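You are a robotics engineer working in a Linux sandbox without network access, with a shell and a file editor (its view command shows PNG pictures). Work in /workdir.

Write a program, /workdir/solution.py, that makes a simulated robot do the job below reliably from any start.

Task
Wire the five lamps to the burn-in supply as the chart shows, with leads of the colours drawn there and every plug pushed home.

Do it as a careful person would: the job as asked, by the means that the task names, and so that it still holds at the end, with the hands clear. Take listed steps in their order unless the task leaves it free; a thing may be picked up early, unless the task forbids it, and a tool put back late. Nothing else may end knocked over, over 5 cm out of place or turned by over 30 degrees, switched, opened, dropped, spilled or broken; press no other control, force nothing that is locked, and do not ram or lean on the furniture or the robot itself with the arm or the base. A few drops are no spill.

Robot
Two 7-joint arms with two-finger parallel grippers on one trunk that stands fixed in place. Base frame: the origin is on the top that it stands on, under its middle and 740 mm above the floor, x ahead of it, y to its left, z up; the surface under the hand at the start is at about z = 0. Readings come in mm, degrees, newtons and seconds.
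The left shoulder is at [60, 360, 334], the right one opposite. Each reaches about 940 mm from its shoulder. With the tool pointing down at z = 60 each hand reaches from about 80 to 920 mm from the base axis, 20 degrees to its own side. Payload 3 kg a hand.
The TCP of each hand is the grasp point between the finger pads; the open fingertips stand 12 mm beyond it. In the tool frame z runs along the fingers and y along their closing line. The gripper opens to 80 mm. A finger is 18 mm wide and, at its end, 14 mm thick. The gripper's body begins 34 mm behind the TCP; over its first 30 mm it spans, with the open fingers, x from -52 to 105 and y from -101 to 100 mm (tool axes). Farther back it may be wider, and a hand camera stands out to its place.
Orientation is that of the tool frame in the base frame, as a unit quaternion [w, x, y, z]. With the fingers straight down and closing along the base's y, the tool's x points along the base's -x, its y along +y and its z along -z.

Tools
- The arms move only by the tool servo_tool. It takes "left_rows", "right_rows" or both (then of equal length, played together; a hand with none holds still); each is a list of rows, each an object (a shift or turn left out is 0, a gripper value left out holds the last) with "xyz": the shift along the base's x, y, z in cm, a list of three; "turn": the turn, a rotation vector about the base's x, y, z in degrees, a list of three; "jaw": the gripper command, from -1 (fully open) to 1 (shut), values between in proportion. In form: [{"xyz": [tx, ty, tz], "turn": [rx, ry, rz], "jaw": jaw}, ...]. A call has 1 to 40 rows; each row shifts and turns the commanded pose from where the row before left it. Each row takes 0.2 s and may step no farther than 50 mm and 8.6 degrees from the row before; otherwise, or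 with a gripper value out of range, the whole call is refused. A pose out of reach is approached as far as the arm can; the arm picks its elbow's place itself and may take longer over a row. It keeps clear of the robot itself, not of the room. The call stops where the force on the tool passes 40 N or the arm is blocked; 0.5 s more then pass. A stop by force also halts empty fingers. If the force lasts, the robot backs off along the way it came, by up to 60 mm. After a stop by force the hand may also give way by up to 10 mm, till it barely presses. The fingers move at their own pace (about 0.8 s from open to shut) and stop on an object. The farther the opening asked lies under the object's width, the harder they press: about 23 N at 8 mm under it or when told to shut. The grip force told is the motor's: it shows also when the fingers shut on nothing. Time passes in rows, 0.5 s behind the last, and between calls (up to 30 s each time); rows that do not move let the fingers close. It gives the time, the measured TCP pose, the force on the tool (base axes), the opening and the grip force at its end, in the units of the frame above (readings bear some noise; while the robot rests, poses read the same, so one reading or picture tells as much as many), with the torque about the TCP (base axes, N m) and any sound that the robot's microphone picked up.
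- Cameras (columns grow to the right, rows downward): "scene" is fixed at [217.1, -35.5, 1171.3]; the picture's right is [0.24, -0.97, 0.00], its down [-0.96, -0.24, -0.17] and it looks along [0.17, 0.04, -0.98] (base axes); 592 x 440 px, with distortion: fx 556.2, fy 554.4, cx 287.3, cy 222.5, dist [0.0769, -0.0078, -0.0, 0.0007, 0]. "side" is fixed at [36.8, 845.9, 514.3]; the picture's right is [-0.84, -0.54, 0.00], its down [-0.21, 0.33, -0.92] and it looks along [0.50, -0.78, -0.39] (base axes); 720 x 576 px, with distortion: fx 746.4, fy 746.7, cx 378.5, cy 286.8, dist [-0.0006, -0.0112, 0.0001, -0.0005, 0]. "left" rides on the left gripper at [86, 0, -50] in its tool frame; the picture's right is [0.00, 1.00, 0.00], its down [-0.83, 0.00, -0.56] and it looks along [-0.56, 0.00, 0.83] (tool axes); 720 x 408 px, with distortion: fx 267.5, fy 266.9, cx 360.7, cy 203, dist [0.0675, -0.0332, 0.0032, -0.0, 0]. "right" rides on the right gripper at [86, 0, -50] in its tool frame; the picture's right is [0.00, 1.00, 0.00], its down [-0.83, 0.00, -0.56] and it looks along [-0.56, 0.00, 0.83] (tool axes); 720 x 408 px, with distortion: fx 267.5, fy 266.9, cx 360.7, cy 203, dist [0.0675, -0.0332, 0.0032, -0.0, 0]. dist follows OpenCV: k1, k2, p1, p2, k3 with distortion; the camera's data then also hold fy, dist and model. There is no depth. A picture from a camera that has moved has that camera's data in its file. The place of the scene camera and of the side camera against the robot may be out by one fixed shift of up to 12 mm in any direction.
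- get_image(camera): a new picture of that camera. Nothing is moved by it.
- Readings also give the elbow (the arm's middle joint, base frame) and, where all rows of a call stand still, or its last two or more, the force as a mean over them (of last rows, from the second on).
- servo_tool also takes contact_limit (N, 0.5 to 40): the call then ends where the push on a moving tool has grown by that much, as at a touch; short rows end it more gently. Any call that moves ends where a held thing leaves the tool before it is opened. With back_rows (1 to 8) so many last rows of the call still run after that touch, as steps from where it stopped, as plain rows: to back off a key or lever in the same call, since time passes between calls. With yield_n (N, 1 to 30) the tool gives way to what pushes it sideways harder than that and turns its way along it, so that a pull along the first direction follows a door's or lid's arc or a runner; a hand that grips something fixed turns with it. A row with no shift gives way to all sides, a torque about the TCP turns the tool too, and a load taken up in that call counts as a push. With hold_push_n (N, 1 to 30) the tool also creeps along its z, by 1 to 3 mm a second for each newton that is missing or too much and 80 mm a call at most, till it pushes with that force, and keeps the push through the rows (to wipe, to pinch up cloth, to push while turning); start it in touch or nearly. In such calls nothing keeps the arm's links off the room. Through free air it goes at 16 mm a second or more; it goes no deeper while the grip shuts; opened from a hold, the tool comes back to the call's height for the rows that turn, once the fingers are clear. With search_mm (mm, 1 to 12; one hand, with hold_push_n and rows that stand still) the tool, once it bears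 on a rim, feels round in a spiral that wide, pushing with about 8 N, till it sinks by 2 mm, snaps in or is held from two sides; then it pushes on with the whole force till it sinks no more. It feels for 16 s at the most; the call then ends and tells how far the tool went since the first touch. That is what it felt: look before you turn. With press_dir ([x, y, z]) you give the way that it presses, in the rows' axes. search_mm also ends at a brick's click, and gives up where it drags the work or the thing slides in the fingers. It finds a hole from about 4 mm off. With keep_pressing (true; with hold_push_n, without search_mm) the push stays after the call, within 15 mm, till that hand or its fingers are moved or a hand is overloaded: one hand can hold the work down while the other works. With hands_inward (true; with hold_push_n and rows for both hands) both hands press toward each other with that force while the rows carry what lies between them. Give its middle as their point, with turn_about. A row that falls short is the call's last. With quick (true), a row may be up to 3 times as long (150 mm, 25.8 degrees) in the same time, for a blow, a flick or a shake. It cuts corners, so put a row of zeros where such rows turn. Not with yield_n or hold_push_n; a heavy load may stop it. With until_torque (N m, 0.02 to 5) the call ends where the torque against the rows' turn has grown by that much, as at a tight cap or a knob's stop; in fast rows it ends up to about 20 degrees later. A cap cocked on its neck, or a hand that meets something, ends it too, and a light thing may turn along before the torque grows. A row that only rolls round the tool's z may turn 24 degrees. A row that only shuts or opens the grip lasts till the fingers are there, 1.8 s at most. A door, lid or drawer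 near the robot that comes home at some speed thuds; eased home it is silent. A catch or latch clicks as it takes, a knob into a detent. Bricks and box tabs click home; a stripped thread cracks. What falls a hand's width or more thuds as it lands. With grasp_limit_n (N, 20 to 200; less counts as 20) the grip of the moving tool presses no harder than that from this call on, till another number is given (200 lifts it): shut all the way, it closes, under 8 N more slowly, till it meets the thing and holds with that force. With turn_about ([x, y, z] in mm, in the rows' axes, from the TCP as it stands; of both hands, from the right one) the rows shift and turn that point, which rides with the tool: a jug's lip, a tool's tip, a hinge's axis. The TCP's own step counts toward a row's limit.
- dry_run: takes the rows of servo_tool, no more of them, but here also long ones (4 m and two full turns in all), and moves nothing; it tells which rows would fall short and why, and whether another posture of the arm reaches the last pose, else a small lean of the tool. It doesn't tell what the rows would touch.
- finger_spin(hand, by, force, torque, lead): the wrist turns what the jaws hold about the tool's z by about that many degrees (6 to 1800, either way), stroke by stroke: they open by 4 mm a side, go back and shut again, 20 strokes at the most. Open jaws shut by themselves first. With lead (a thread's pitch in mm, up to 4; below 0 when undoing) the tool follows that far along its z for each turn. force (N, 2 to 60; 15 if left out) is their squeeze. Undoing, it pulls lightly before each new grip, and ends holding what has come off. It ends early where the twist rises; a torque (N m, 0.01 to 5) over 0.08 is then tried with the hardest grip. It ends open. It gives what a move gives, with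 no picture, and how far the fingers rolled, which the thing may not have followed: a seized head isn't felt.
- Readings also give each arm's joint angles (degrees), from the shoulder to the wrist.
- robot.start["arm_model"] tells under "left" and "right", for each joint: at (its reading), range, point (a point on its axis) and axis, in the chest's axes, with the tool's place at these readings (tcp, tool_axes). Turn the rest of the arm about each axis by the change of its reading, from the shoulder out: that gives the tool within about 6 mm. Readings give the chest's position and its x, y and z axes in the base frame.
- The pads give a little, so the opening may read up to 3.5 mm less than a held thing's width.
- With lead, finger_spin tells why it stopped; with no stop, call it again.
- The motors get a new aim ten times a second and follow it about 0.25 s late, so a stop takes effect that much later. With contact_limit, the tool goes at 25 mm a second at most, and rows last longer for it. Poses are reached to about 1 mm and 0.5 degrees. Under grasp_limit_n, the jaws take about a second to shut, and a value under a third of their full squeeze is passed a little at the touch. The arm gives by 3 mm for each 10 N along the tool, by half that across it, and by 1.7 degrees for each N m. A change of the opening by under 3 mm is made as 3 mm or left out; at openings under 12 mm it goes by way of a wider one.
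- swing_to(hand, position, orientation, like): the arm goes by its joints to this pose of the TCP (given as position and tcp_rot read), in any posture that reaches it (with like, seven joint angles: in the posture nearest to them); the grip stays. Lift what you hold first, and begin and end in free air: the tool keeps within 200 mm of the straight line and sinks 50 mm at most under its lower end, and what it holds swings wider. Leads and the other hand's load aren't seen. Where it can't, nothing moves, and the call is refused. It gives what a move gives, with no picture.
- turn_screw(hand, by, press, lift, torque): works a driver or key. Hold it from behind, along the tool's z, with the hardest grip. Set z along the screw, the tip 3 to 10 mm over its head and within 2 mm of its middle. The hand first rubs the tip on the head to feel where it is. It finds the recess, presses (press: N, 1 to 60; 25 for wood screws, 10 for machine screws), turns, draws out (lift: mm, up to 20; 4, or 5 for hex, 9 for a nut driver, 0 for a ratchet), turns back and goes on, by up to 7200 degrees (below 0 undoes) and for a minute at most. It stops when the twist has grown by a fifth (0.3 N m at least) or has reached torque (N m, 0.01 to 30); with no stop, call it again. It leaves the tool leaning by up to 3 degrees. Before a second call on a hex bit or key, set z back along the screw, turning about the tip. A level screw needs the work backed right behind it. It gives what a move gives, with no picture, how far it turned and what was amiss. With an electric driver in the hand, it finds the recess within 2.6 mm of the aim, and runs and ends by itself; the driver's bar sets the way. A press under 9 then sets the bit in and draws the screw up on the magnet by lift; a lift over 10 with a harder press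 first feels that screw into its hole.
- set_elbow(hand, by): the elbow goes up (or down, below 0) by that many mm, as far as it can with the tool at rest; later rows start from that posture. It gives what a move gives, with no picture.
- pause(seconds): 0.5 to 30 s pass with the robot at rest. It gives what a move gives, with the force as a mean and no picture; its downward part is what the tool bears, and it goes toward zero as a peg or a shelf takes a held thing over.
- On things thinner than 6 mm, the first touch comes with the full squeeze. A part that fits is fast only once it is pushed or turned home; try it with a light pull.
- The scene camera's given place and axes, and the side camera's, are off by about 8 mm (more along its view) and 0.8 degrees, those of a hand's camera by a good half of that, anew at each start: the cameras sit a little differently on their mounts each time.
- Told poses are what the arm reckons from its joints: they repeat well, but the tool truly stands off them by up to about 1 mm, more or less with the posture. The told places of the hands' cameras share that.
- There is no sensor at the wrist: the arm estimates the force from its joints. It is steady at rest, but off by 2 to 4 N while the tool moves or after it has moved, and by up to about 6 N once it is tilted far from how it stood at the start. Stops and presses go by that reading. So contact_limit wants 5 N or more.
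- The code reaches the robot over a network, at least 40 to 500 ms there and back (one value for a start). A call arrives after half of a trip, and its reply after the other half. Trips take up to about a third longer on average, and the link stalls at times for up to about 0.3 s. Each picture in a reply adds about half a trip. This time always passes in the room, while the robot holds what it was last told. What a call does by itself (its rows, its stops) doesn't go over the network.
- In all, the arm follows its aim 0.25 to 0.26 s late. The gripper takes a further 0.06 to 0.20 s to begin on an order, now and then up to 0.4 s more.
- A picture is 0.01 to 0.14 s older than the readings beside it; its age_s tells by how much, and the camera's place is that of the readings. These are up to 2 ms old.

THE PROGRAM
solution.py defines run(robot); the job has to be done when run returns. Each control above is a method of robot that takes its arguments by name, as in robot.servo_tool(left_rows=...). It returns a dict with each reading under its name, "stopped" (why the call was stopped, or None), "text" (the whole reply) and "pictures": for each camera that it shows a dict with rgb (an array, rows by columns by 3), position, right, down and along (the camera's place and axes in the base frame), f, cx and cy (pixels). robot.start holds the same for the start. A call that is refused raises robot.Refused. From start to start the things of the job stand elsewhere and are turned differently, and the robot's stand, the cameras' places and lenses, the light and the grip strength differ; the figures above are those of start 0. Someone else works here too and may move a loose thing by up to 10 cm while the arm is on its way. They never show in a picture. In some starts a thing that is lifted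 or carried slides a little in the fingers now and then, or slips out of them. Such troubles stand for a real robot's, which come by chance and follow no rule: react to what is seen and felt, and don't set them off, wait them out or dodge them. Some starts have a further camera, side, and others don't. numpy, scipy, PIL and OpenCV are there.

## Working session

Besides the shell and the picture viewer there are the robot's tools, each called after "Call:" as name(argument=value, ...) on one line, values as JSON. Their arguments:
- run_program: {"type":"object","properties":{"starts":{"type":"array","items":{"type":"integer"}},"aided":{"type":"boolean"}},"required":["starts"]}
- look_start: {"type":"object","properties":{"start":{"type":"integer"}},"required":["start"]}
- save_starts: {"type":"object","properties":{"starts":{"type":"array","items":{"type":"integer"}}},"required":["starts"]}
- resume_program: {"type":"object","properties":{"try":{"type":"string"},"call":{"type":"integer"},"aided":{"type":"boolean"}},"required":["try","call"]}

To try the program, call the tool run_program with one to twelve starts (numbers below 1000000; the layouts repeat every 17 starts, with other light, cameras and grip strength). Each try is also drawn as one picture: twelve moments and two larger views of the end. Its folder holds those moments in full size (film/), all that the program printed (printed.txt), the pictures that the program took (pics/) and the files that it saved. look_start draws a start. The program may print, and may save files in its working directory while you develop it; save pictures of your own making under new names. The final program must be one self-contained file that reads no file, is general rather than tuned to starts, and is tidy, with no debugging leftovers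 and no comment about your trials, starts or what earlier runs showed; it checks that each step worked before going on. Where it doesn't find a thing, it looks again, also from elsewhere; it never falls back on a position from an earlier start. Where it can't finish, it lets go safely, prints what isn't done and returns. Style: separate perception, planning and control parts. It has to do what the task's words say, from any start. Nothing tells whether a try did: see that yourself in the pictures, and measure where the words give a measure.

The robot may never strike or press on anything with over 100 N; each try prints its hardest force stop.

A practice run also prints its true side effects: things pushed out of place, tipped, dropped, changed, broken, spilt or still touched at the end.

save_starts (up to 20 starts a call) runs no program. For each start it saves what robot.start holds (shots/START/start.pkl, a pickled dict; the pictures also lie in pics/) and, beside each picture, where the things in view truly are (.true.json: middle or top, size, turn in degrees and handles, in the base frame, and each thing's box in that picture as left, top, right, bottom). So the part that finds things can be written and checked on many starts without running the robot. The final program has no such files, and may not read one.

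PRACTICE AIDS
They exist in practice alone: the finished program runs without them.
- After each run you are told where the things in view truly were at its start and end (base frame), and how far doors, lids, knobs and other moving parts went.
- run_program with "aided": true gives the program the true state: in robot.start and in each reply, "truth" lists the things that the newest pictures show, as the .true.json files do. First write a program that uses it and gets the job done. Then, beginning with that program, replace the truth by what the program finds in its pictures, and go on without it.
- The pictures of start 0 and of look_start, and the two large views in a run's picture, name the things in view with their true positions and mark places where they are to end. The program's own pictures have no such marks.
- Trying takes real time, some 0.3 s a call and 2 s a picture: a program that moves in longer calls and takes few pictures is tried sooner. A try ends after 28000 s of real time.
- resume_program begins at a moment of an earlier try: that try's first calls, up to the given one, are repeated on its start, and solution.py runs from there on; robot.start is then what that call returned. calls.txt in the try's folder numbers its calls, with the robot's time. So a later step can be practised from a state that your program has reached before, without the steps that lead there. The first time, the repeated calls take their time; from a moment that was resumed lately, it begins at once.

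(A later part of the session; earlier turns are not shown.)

Call:
run_program(starts=[136,137,139,140,141,145,146,147,148,149,150,151])

```text
start 136: the program ran to its end; ended at 1159 s after 355 calls; force stops 0; side effects: none; picture: runs/042_start136/film.png
truly, at the start (base frame, mm): red lead middle [230.0, 157.0, 3.0]; red plug middle [345.0, 193.0, 7.0], turned -83.0 degrees; red plug middle [350.0, 149.0, 7.0], turned -83.0 degrees; blue lead middle [259.0, 241.0, 3.0]; blue plug middle [354.0, 315.0, 7.0], turned -62.0 degrees; blue plug middle [374.0, 276.0, 7.0], turned -62.0 degrees; green lead middle [352.0, -315.0, 3.0]; green plug middle [469.0, -289.0, 7.0], turned -88.0 degrees; green plug middle [471.0, -333.0, 7.0], turned -88.0 degrees; black lead middle [357.0, 345.0, 3.0]; black plug middle [458.0, 375.0, 7.0], turned -61.0 degrees; black plug middle [479.0, 336.0, 7.0], turned -61.0 degrees; orange lead middle [349.0, -501.0, 3.0]; orange plug middle [433.0, -415.0, 7.0], turned -55.0 degrees; orange plug middle [458.0, -451.0, 7.0], turned -55.0 degrees; wiring chart middle [676.0, 331.0, 133.0], turned -82.0 degrees
truly, at the end (base frame, mm): red lead middle [317.0, 22.0, 36.0]; red plug middle [365.0, 80.0, 40.0], turned -89.0 degrees; red plug middle [446.0, 15.0, 98.0], turned 70.0 degrees; blue lead middle [313.0, 90.0, 38.0]; blue plug middle [446.0, 80.0, 98.0], turned -90.0 degrees; blue plug middle [366.0, 15.0, 40.0], turned -90.0 degrees; green lead middle [308.0, -118.0, 87.0]; green plug middle [446.0, -180.0, 97.0], turned 90.0 degrees; green plug middle [365.0, -49.0, 40.0], turned -92.0 degrees; black lead middle [327.0, -35.0, 50.0]; black plug middle [366.0, -115.0, 40.0], turned -90.0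 degrees; black plug middle [446.0, -50.0, 98.0], turned -90.0 degrees; orange lead middle [324.0, -103.0, 53.0]; orange plug middle [446.0, -115.0, 98.0], turned 90.0 degrees; orange plug middle [366.0, -180.0, 40.0], turned -90.0 degrees
FAILED lay green
PUTBACK green None
inspect 0
done in 12 clock 1154
real time 620 cpu 24

start 137: the program ran to its end; ended at 1712 s after 491 calls; force stops 0; side effects: none; picture: runs/042_start137/film.png
truly, at the start (base frame, mm): red lead middle [338.0, 140.0, 3.0]; red plug middle [441.0, 202.0, 7.0], turned -70.0 degrees; red plug middle [457.0, 160.0, 7.0], turned -70.0 degrees; blue lead middle [284.0, 329.0, 3.0]; blue plug middle [402.0, 310.0, 7.0], turned -110.0 degrees; blue plug middle [387.0, 268.0, 7.0], turned -110.0 degrees; green lead middle [449.0, -272.0, 3.0]; green plug middle [572.0, -262.0, 7.0], turned -109.0 degrees; green plug middle [558.0, -304.0, 7.0], turned -109.0 degrees; black lead middle [310.0, 426.0, 3.0]; black plug middle [430.0, 439.0, 7.0], turned -94.0 degrees; black plug middle [426.0, 395.0, 7.0], turned -94.0 degrees; orange lead middle [311.0, -394.0, 3.0]; orange plug middle [431.0, -395.0, 7.0], turned -101.0 degrees; orange plug middle [423.0, -439.0, 7.0], turned -101.0 degrees; wiring chart middle [670.0, 254.0, 133.0], turned -79.0 degrees
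truly, at the end (base frame, mm): red lead middle [324.0, 9.0, 39.0]; red plug middle [446.0, 15.0, 98.0], turned 95.0 degrees; red plug middle [366.0, 80.0, 40.0], turned -91.0 degrees; blue lead middle [325.0, 99.0, 36.0]; blue plug middle [446.0, 80.0, 98.0], turned 95.0 degrees; blue plug middle [366.0, 15.0, 40.0], turned -91.0 degrees; green lead middle [323.0, -134.0, 48.0]; green plug middle [446.0, -180.0, 98.0], turned 84.0 degrees; green plug middle [365.0, -49.0, 40.0], turned -92.0 degrees; black lead middle [346.0, -146.0, 49.0]; black plug middle [446.0, -50.0, 98.0], turned 90.0 degrees; black plug middle [366.0, -115.0, 40.0], turned -90.0 degrees; orange lead middle [349.0, -199.0, 34.0]; orange plug middle [366.0, -180.0, 40.0], turned -90.0 degrees; orange plug middle [445.0, -115.0, 97.0], turned 88.0 degrees
MISSED green
inspect 1
UNPLUG ('green', 'supply')
inspect 0
done in 17 clock 1707
real time 978 cpu 40

start 139: the program ran to its end; ended at 1160 s after 327 calls; force stops 0; side effects: none; picture: runs/042_start139/film.png
truly, at the start (base frame, mm): red lead middle [343.0, 215.0, 3.0]; red plug middle [463.0, 218.0, 7.0], turned -100.0 degrees; red plug middle [456.0, 174.0, 7.0], turned -100.0 degrees; blue lead middle [276.0, 349.0, 4.0]; blue plug middle [390.0, 314.0, 7.0], turned -115.0 degrees; blue plug middle [370.0, 275.0, 7.0], turned -118.0 degrees; green lead middle [296.0, -266.0, 3.0]; green plug middle [415.0, -283.0, 7.0], turned -108.0 degrees; green plug middle [401.0, -324.0, 7.0], turned -108.0 degrees; black lead middle [266.0, 380.0, 6.0]; black plug middle [373.0, 432.0, 7.0], turned -75.0 degrees; black plug middle [389.0, 380.0, 7.0], turned -84.0 degrees; orange lead middle [401.0, -374.0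, 3.0]; orange plug middle [521.0, -364.0, 7.0], turned -96.0 degrees; orange plug middle [516.0, -408.0, 7.0], turned -96.0 degrees; wiring chart middle [659.0, 352.0, 133.0], turned -79.0 degrees
truly, at the end (base frame, mm): red lead middle [326.0, 1.0, 56.0]; red plug middle [366.0, 80.0, 40.0], turned -90.0 degrees; red plug middle [446.0, 15.0, 98.0], turned 90.0 degrees; blue lead middle [313.0, 80.0, 36.0]; blue plug middle [446.0, 80.0, 98.0], turned -153.0 degrees; blue plug middle [366.0, 15.0, 40.0], turned -90.0 degrees; green lead middle [314.0, -128.0, 47.0]; green plug middle [446.0, -180.0, 98.0], turned 90.0 degrees; green plug middle [366.0, -50.0, 40.0], turned 90.0 degrees; black lead middle [317.0, -43.0, 33.0]; black plug middle [366.0, -115.0, 40.0], turned -90.0 degrees; black plug middle [446.0, -50.0, 98.0], turned 90.0 degrees; orange lead middle [343.0, -196.0, 38.0]; orange plug middle [366.0, -180.0, 40.0], turned -90.0 degrees; orange plug middle [446.0, -115.0, 98.0], turned 90.0 degrees
inspect 0
done in 11 clock 1155
real time 622 cpu 27

start 140: the program ran to its end; ended at 1391 s after 400 calls; force stops 0; side effects: none; picture: runs/042_start140/film.png
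truly, at the start (base frame, mm): red lead middle [217.0, 60.0, 3.0]; red plug middle [327.0, 107.0, 7.0], turned -77.0 degrees; red plug middle [337.0, 64.0, 7.0], turned -77.0 degrees; blue lead middle [410.0, 280.0, 3.0]; blue plug middle [524.0, 318.0, 7.0], turned -82.0 degrees; blue plug middle [530.0, 274.0, 7.0], turned -82.0 degrees; green lead middle [373.0, -334.0, 4.0]; green plug middle [472.0, -268.0, 7.0], turned -60.0 degrees; green plug middle [489.0, -303.0, 7.0], turned -68.0 degrees; black lead middle [398.0, 497.0, 3.0]; black plug middle [510.0, 452.0, 7.0], turned -123.0 degrees; black plug middle [486.0, 415.0, 7.0], turned -123.0 degrees; orange lead middle [318.0, -392.0, 4.0]; orange plug middle [440.0, -396.0, 7.0], turned -99.0 degrees; orange plug middle [427.0, -443.0, 7.0], turned -105.0 degrees; wiring chart middle [701.0, 306.0, 133.0], turned -86.0 degrees
truly, at the end (base frame, mm): red lead middle [323.0, 26.0, 40.0]; red plug middle [446.0, 15.0, 98.0], turned -90.0 degrees; red plug middle [366.0, 80.0, 40.0], turned -90.0 degrees; blue lead middle [320.0, 81.0, 37.0]; blue plug middle [446.0, 80.0, 98.0], turned 91.0 degrees; blue plug middle [366.0, 15.0, 40.0], turned -90.0 degrees; green lead middle [304.0, -134.0, 46.0]; green plug middle [446.0, -180.0, 98.0], turned -90.0 degrees; green plug middle [366.0, -50.0, 40.0], turned 90.0 degrees; black lead middle [317.0, -38.0, 41.0]; black plug middle [366.0, -115.0, 40.0], turned -90.0 degrees; black plug middle [446.0, -50.0, 98.0], turned 90.0 degrees; orange lead middle [353.0, -202.0, 38.0]; orange plug middle [446.0, -115.0, 98.0], turned 90.0 degrees; orange plug middle [366.0, -180.0, 40.0], turned -90.0 degrees
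inspect 0
done in 14 clock 1386
real time 755 cpu 45

start 141: the program ran to its end; ended at 1318 s after 373 calls; force stops 0; side effects: none; picture: runs/042_start141/film.png
truly, at the start (base frame, mm): red lead middle [237.0, 158.0, 3.0]; red plug middle [337.0, 224.0, 7.0], turned -67.0 degrees; red plug middle [354.0, 184.0, 7.0], turned -67.0 degrees; blue lead middle [280.0, 302.0, 3.0]; blue plug middle [399.0, 314.0, 7.0], turned -95.0 degrees; blue plug middle [396.0, 270.0, 7.0], turned -95.0 degrees; green lead middle [325.0, -279.0, 3.0]; green plug middle [447.0, -266.0, 7.0], turned -106.0 degrees; green plug middle [435.0, -308.0, 7.0], turned -107.0 degrees; black lead middle [293.0, 432.0, 3.0]; black plug middle [413.0, 443.0, 7.0], turned -95.0 degrees; black plug middle [409.0, 400.0, 7.0], turned -95.0 degrees; orange lead middle [306.0, -379.0, 3.0]; orange plug middle [426.0, -387.0, 7.0], turned -104.0 degrees; orange plug middle [415.0, -430.0, 7.0], turned -104.0 degrees; wiring chart middle [597.0, 272.0, 133.0], turned -82.0 degrees
truly, at the end (base frame, mm): red lead middle [269.0, 12.0, 37.0]; red plug middle [316.0, 80.0, 40.0], turned -90.0 degrees; red plug middle [396.0, 15.0, 98.0], turned 90.0 degrees; blue lead middle [267.0, 84.0, 38.0]; blue plug middle [396.0, 80.0, 98.0], turned 90.0 degrees; blue plug middle [316.0, 15.0, 40.0], turned -90.0 degrees; green lead middle [283.0, -89.0, 45.0]; green plug middle [396.0, -180.0, 98.0], turned -90.0 degrees; green plug middle [316.0, -50.0, 40.0], turned -70.0 degrees; black lead middle [295.0, -47.0, 60.0]; black plug middle [316.0, -115.0, 40.0], turned -90.0 degrees; black plug middle [396.0, -50.0, 98.0], turned -91.0 degrees; orange lead middle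 [298.0, -198.0, 39.0]; orange plug middle [315.0, -180.0, 41.0], turned -90.0 degrees; orange plug middle [396.0, -115.0, 98.0], turned 90.0 degrees
inspect 0
done in 13 clock 1312
real time 716 cpu 35

start 145: the program ran to its end; ended at 1347 s after 371 calls; force stops 1, the hardest at 40 N; side effects: none; picture: runs/042_start145/film.png
truly, at the start (base frame, mm): red lead middle [311.0, 131.0, 3.0]; red plug middle [429.0, 106.0, 7.0], turned -112.0 degrees; blue lead middle [253.0, 204.0, 3.0]; blue plug middle [369.0, 231.0, 7.0], turned -87.0 degrees; blue plug middle [372.0, 188.0, 7.0], turned -90.0 degrees; green lead middle [429.0, -466.0, 3.0]; green plug middle [525.0, -466.0, 7.0], turned -68.0 degrees; green plug middle [542.0, -506.0, 7.0], turned -68.0 degrees; black lead middle [252.0, 275.0, 3.0]; black plug middle [366.0, 314.0, 7.0], turned -82.0 degrees; black plug middle [372.0, 270.0, 7.0], turned -82.0 degrees; orange lead middle [329.0, -526.0, 3.0]; orange plug middle [444.0, -489.0, 7.0], turned -83.0 degrees; orange plug middle [449.0, -533.0, 7.0], turned -83.0 degrees; wiring chart middle [636.0, 228.0, 133.0], turned -81.0 degrees
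truly, at the end (base frame, mm): red lead middle [299.0, 0.0, 40.0]; red plug middle [316.0, -20.0, 40.0], turned 90.0 degrees; red plug middle [396.0, -85.0, 98.0], turned 90.0 degrees; blue lead middle [261.0, -19.0, 39.0]; blue plug middle [396.0, -20.0, 98.0], turned -55.0 degrees; blue plug middle [315.0, -85.0, 41.0], turned -91.0 degrees; green lead middle [311.0, -158.0, 58.0]; green plug middle [316.0, -150.0, 40.0], turned -90.0 degrees; green plug middle [396.0, -280.0, 98.0], turned -90.0 degrees; black lead middle [266.0, -143.0, 36.0]; black plug middle [316.0, -215.0, 40.0], turned -90.0 degrees; black plug middle [396.0, -150.0, 98.0], turned 90.0 degrees; orange lead middle [269.0, -223.0, 44.0]; orange plug middle [396.0, -215.0, 98.0], turned 90.0 degrees; orange plug middle [316.0, -280.0, 40.0], turned 77.0 degrees
MISSED red
inspect 0
done in 13 clock 1341
real time 739 cpu 38

start 146: the program ran to its end; ended at 1175 s after 326 calls; force stops 0; side effects: none; picture: runs/042_start146/film.png
truly, at the start (base frame, mm): red lead middle [407.0, 241.0, 3.0]; red plug middle [520.0, 290.0, 7.0], turned -87.0 degrees; red plug middle [522.0, 246.0, 7.0], turned -87.0 degrees; blue lead middle [280.0, 275.0, 4.0]; blue plug middle [387.0, 329.0, 7.0], turned -70.0 degrees; blue plug middle [400.0, 288.0, 7.0], turned -74.0 degrees; green lead middle [463.0, -309.0, 3.0]; green plug middle [582.0, -328.0, 7.0], turned -110.0 degrees; green plug middle [567.0, -370.0, 7.0], turned -110.0 degrees; black lead middle [340.0, 352.0, 3.0]; black plug middle [433.0, 428.0, 7.0], turned -61.0 degrees; black plug middle [455.0, 390.0, 7.0], turned -61.0 degrees; orange lead middle [374.0, -275.0, 4.0]; orange plug middle [491.0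, -314.0, 7.0], turned -128.0 degrees; orange plug middle [464.0, -348.0, 7.0], turned -128.0 degrees; wiring chart middle [692.0, 317.0, 133.0], turned -96.0 degrees
truly, at the end (base frame, mm): red lead middle [347.0, 94.0, 39.0]; red plug middle [446.0, 15.0, 98.0], turned 90.0 degrees; red plug middle [364.0, 80.0, 41.0], turned -91.0 degrees; blue lead middle [326.0, 88.0, 30.0]; blue plug middle [366.0, 15.0, 40.0], turned -90.0 degrees; blue plug middle [446.0, 80.0, 98.0], turned 90.0 degrees; green lead middle [351.0, -69.0, 48.0]; green plug middle [446.0, -180.0, 98.0], turned 162.0 degrees; green plug middle [366.0, -50.0, 40.0], turned -90.0 degrees; black lead middle [320.0, -39.0, 34.0]; black plug middle [366.0, -115.0, 40.0], turned -90.0 degrees; black plug middle [446.0, -50.0, 98.0], turned 90.0 degrees; orange lead middle [345.0, -196.0, 41.0]; orange plug middle [446.0, -115.0, 98.0], turned 90.0 degrees; orange plug middle [366.0, -180.0, 40.0], turned 73.0 degrees
inspect 0
done in 11 clock 1170
real time 636 cpu 29

start 147: the program ran to its end; ended at 1442 s after 395 calls; force stops 1, the hardest at 40 N; side effects: none; picture: runs/042_start147/film.png
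truly, at the start (base frame, mm): red lead middle [257.0, 167.0, 4.0]; red plug middle [360.0, 226.0, 7.0], turned -74.0 degrees; red plug middle [373.0, 184.0, 7.0], turned -74.0 degrees; blue lead middle [168.0, 155.0, 3.0]; blue plug middle [279.0, 199.0, 7.0], turned -79.0 degrees; blue plug middle [288.0, 156.0, 7.0], turned -79.0 degrees; green lead middle [314.0, -265.0, 4.0]; green plug middle [421.0, -290.0, 7.0], turned -123.0 degrees; green plug middle [420.0, -336.0, 7.0], turned -119.0 degrees; black lead middle [355.0, 253.0, 3.0]; black plug middle [448.0, 278.0, 7.0], turned -53.0 degrees; black plug middle [475.0, 243.0, 7.0], turned -53.0 degrees; orange lead middle [372.0, -308.0, 3.0]; orange plug middle [483.0, -355.0, 7.0], turned -124.0 degrees; orange plug middle [458.0, -391.0, 7.0], turned -123.0 degrees; wiring chart middle [636.0, 306.0, 133.0], turned -86.0 degrees
truly, at the end (base frame, mm): red lead middle [297.0, 97.0, 38.0]; red plug middle [316.0, 80.0, 40.0], turned 89.0 degrees; red plug middle [396.0, 15.0, 98.0], turned 83.0 degrees; blue lead middle [262.0, 77.0, 48.0]; blue plug middle [315.0, 16.0, 40.0], turned -92.0 degrees; blue plug middle [396.0, 80.0, 98.0], turned -90.0 degrees; green lead middle [262.0, -150.0, 40.0]; green plug middle [396.0, -180.0, 98.0], turned 90.0 degrees; green plug middle [316.0, -50.0, 40.0], turned -90.0 degrees; black lead middle [299.0, -31.0, 76.0]; black plug middle [316.0, -115.0, 40.0], turned -90.0 degrees; black plug middle [396.0, -50.0, 98.0], turned 90.0 degrees; orange lead middle [291.0, -195.0, 37.0]; orange plug middle [316.0, -180.0, 40.0], turned -90.0 degrees; orange plug middle [395.0, -115.0, 97.0], turned 90.0 degrees
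MISSED blue
FAILED lay red
PUTBACK red stopped in row 11 (right hand): the force on the tool changed by as much as was asked; the commanded pose now lies on the row's line, as far along as the tool got
FAILED lay black
PUTBACK black stopped in row 22 (right hand): the force on the tool changed by as much as was asked; the commanded pose now lies on the row's line, as far along as the tool got
inspect 0
done in 14 clock 1438
real time 821 cpu 50

start 148: the program ran to its end; ended at 1224 s after 325 calls; force stops 0; side effects: none; picture: runs/042_start148/film.png
truly, at the start (base frame, mm): red lead middle [253.0, 232.0, 3.0]; red plug middle [365.0, 189.0, 7.0], turned -122.0 degrees; red plug middle [342.0, 151.0, 7.0], turned -122.0 degrees; blue lead middle [357.0, 241.0, 3.0]; blue plug middle [469.0, 232.0, 7.0], turned -91.0 degrees; blue plug middle [468.0, 188.0, 7.0], turned -91.0 degrees; green lead middle [482.0, -445.0, 3.0]; green plug middle [574.0, -367.0, 7.0], turned -60.0 degrees; green plug middle [595.0, -405.0, 7.0], turned -60.0 degrees; black lead middle [363.0, 465.0, 3.0]; black plug middle [470.0, 411.0, 7.0], turned -127.0 degrees; black plug middle [444.0, 376.0, 7.0], turned -127.0 degrees; orange lead middle [296.0, -419.0, 3.0]; orange plug middle [414.0, -391.0, 7.0], turned -87.0 degrees; orange plug middle [416.0, -435.0, 7.0], turned -87.0 degrees; wiring chart middle [679.0, 313.0, 133.0], turned -91.0 degrees
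truly, at the end (base frame, mm): red lead middle [326.0, 5.0, 38.0]; red plug middle [446.0, 15.0, 98.0], turned -90.0 degrees; red plug middle [366.0, 80.0, 40.0], turned -90.0 degrees; blue lead middle [315.0, 87.0, 42.0]; blue plug middle [365.0, 15.0, 41.0], turned -91.0 degrees; blue plug middle [446.0, 80.0, 98.0], turned 90.0 degrees; green lead middle [319.0, -142.0, 50.0]; green plug middle [446.0, -180.0, 98.0], turned 94.0 degrees; green plug middle [366.0, -50.0, 40.0], turned -90.0 degrees; black lead middle [312.0, -43.0, 40.0]; black plug middle [366.0, -115.0, 40.0], turned -91.0 degrees; black plug middle [446.0, -50.0, 98.0], turned 90.0 degrees; orange lead middle [342.0, -195.0, 37.0]; orange plug middle [366.0, -180.0, 40.0], turned -90.0 degrees; orange plug middle [446.0, -115.0, 98.0], turned 89.0 degrees
inspect 0
done in 11 clock 1217
real time 635 cpu 27

start 149: the program ran to its end; ended at 1371 s after 394 calls; force stops 0; side effects: none; picture: runs/042_start149/film.png
truly, at the start (base frame, mm): red lead middle [357.0, 307.0, 4.0]; red plug middle [470.0, 280.0, 7.0], turned -114.0 degrees; red plug middle [462.0, 240.0, 7.0], turned -114.0 degrees; blue lead middle [394.0, 365.0, 4.0]; blue plug middle [514.0, 383.0, 7.0], turned -92.0 degrees; blue plug middle [509.0, 340.0, 7.0], turned -94.0 degrees; green lead middle [443.0, -277.0, 3.0]; green plug middle [542.0, -209.0, 7.0], turned -66.0 degrees; green plug middle [559.0, -249.0, 7.0], turned -66.0 degrees; black lead middle [262.0, 425.0, 3.0]; black plug middle [370.0, 479.0, 7.0], turned -74.0 degrees; black plug middle [382.0, 436.0, 7.0], turned -74.0 degrees; orange lead middle [440.0, -384.0, 3.0]; orange plug middle [543.0, -322.0, 7.0],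 turned -70.0 degrees; orange plug middle [559.0, -364.0, 7.0], turned -70.0 degrees; wiring chart middle [671.0, 449.0, 133.0], turned -96.0 degrees
truly, at the end (base frame, mm): red lead middle [329.0, 141.0, 40.0]; red plug middle [446.0, 65.0, 98.0], turned -90.0 degrees; red plug middle [366.0, 130.0, 40.0], turned -90.0 degrees; blue lead middle [318.0, 137.0, 71.0]; blue plug middle [446.0, 130.0, 98.0], turned -102.0 degrees; blue plug middle [366.0, 65.0, 40.0], turned -90.0 degrees; green lead middle [351.0, -22.0, 46.0]; green plug middle [446.0, -130.0, 98.0], turned -90.0 degrees; green plug middle [366.0, 0.0, 40.0], turned -90.0 degrees; black lead middle [325.0, 16.0, 41.0]; black plug middle [366.0, -65.0, 40.0], turned -91.0 degrees; black plug middle [446.0, 0.0, 98.0], turned -84.0 degrees; orange lead middle [343.0, -146.0, 38.0]; orange plug middle [366.0, -130.0, 40.0], turned -90.0 degrees; orange plug middle [446.0, -65.0, 98.0], turned 90.0 degrees
inspect 0
done in 14 clock 1366
real time 728 cpu 42

start 150: the program ran to its end; ended at 1121 s after 304 calls; force stops 0; side effects: none; picture: runs/042_start150/film.png
truly, at the start (base frame, mm): red lead middle [335.0, 313.0, 3.0]; red plug middle [445.0, 264.0, 7.0], turned -125.0 degrees; red plug middle [420.0, 228.0, 7.0], turned -125.0 degrees; blue lead middle [408.0, 245.0, 5.0]; blue plug middle [518.0, 285.0, 7.0], turned -78.0 degrees; blue plug middle [527.0, 242.0, 7.0], turned -78.0 degrees; green lead middle [477.0, -281.0, 3.0]; green plug middle [596.0, -264.0, 7.0], turned -92.0 degrees; green plug middle [595.0, -308.0, 7.0], turned -92.0 degrees; black lead middle [283.0, 386.0, 4.0]; black plug middle [371.0, 468.0, 7.0], turned -58.0 degrees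; black plug middle [395.0, 430.0, 7.0], turned -57.0 degrees; orange lead middle [322.0, -423.0, 3.0]; orange plug middle [426.0, -362.0, 7.0], turned -69.0 degrees; orange plug middle [441.0, -403.0, 7.0], turned -70.0 degrees; wiring chart middle [671.0, 432.0, 133.0], turned -92.0 degrees
truly, at the end (base frame, mm): red lead middle [331.0, 49.0, 45.0]; red plug middle [366.0, 130.0, 40.0], turned -90.0 degrees; red plug middle [446.0, 65.0, 98.0], turned 90.0 degrees; blue lead middle [312.0, 77.0, 41.0]; blue plug middle [365.0, 65.0, 39.0], turned -90.0 degrees; blue plug middle [446.0, 130.0, 98.0], turned -90.0 degrees; green lead middle [306.0, -88.0, 38.0]; green plug middle [366.0, 0.0, 40.0], turned -90.0 degrees; green plug middle [446.0, -130.0, 98.0], turned -89.0 degrees; black lead middle [318.0, 13.0, 57.0]; black plug middle [366.0, -65.0, 40.0], turned -90.0 degrees; black plug middle [446.0, 0.0, 98.0], turned 8.0 degrees; orange lead middle [338.0, -142.0, 39.0]; orange plug middle [366.0, -130.0, 40.0], turned -90.0 degrees; orange plug middle [446.0, -65.0, 98.0], turned 90.0 degrees
inspect 0
done in 10 clock 1115
real time 608 cpu 25

start 151: the program ran to its end; ended at 1722 s after 506 calls; force stops 0; side effects: none; picture: runs/042_start151/film.png
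truly, at the start (base frame, mm): red lead middle [282.0, 126.0, 4.0]; red plug middle [406.0, 101.0, 7.0], turned -113.0 degrees; red plug middle [374.0, 59.0, 7.0], turned -107.0 degrees; blue lead middle [262.0, 157.0, 3.0]; blue plug middle [378.0, 189.0, 7.0], turned -85.0 degrees; blue plug middle [381.0, 144.0, 7.0], turned -87.0 degrees; green lead middle [386.0, -461.0, 4.0]; green plug middle [493.0, -421.0, 7.0], turned -73.0 degrees; green plug middle [506.0, -463.0, 7.0], turned -73.0 degrees; black lead middle [288.0, 360.0, 3.0]; black plug middle [408.0, 356.0, 7.0], turned -102.0 degrees; black plug middle [398.0, 313.0, 7.0], turned -103.0 degrees; orange lead middle [305.0, -431.0, 3.0]; orange plug middle [425.0, -434.0, 7.0], turned -102.0 degrees; orange plug middle [416.0, -477.0, 7.0], turned -102.0 degrees; wiring chart middle [553.0, 274.0, 133.0], turned -93.0 degrees
truly, at the end (base frame, mm): red lead middle [345.0, -221.0, 89.0]; red plug middle [359.0, -116.0, 80.0], turned 166.0 degrees; red plug middle [312.0, -119.0, 19.0], turned 151.0 degrees; blue lead middle [267.0, -14.0, 34.0]; blue plug middle [316.0, -85.0, 40.0], turned -90.0 degrees; blue plug middle [396.0, -20.0, 98.0], turned 90.0 degrees; green lead middle [262.0, -226.0, 69.0]; green plug middle [396.0, -280.0, 98.0], turned -90.0 degrees; green plug middle [315.0, -150.0, 40.0], turned -90.0 degrees; black lead middle [293.0, -175.0, 75.0]; black plug middle [316.0, -215.0, 40.0], turned -90.0 degrees; black plug middle [396.0, -150.0, 98.0], turned 90.0 degrees; orange lead middle [263.0, -218.0, 36.0]; orange plug middle [396.0, -215.0, 98.0], turned -90.0 degrees; orange plug middle [316.0, -280.0, 40.0], turned 90.0 degrees
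REGRIP
FAILED push orange
FAILED lay orange
FAILED lay orange
PUTBACK orange stopped in row 10 (left hand): the force on the tool changed by as much as was asked; the commanded pose now lies on the row's line, as far along as the tool got
inspect 1
REGRIP
REGRIP
REGRIP
UNPLUG ('black', 'lamp')
FAILED lay black
UNPLUG ('black', 'lamp')
FAILED lay black
Not done: no way was found to take the remaining leads. Leads not known to be wired: red
real time 1001 cpu 74
```

```bash
cd /workdir; ls; ls src dev; wc -l src/*.py; ls tries 2>/dev/null | tail -30
```

```text
dev
pics
runs
shots
solution.py
src
start0
v
dev:
base.py
build.sh
cal.pkl
cam.py
debug.py
ed.py
ends.py
kin.py
lg.sh
lib.py
lq.sh
maps.py
mkres.py
mm.py
mont.py
replay.py
shots.py
src_rev10a
src_rev10b
src_rev2
src_rev3
src_rev5
src_rev6
src_rev7
src_rev8
src_rev9a
t1.py
t10.py
t11.py
t12.py
t13.py
t14.py
t15.py
t16.py
t17.py
t18.py
t19.py
t2.py
t20.py
t21.pkl
t21.py
t22.py
t23.pkl
t23.py
t3.py
t30.py
t31.py
t32.py
t33.py
t34.py
t35.py
t4.py
t40.py
t41.py
t42.py
t43.py
t5.py
t50.py
t51.py
t52.py
t6.py
t7.py
t8.py
t9.py
x_collect.py
x_confirm.py
x_exp.py
x_go.py
x_hook.py
x_lift.py
x_reach.py
x_rock.py
x_slip.py
x_state.py
x_t.py
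x_tow.py

src:
00_head.py
10_view.py
11_supply.py
12_chart.py
13_leads.py
14_scene.py
20_plan.py
30_arms.py
40_job.py
  195 src/00_head.py
   59 src/10_view.py
   73 src/11_supply.py
   55 src/12_chart.py
   95 src/13_leads.py
   80 src/14_scene.py
  487 src/20_plan.py
  149 src/30_arms.py
  405 src/40_job.py
 1598 total
```

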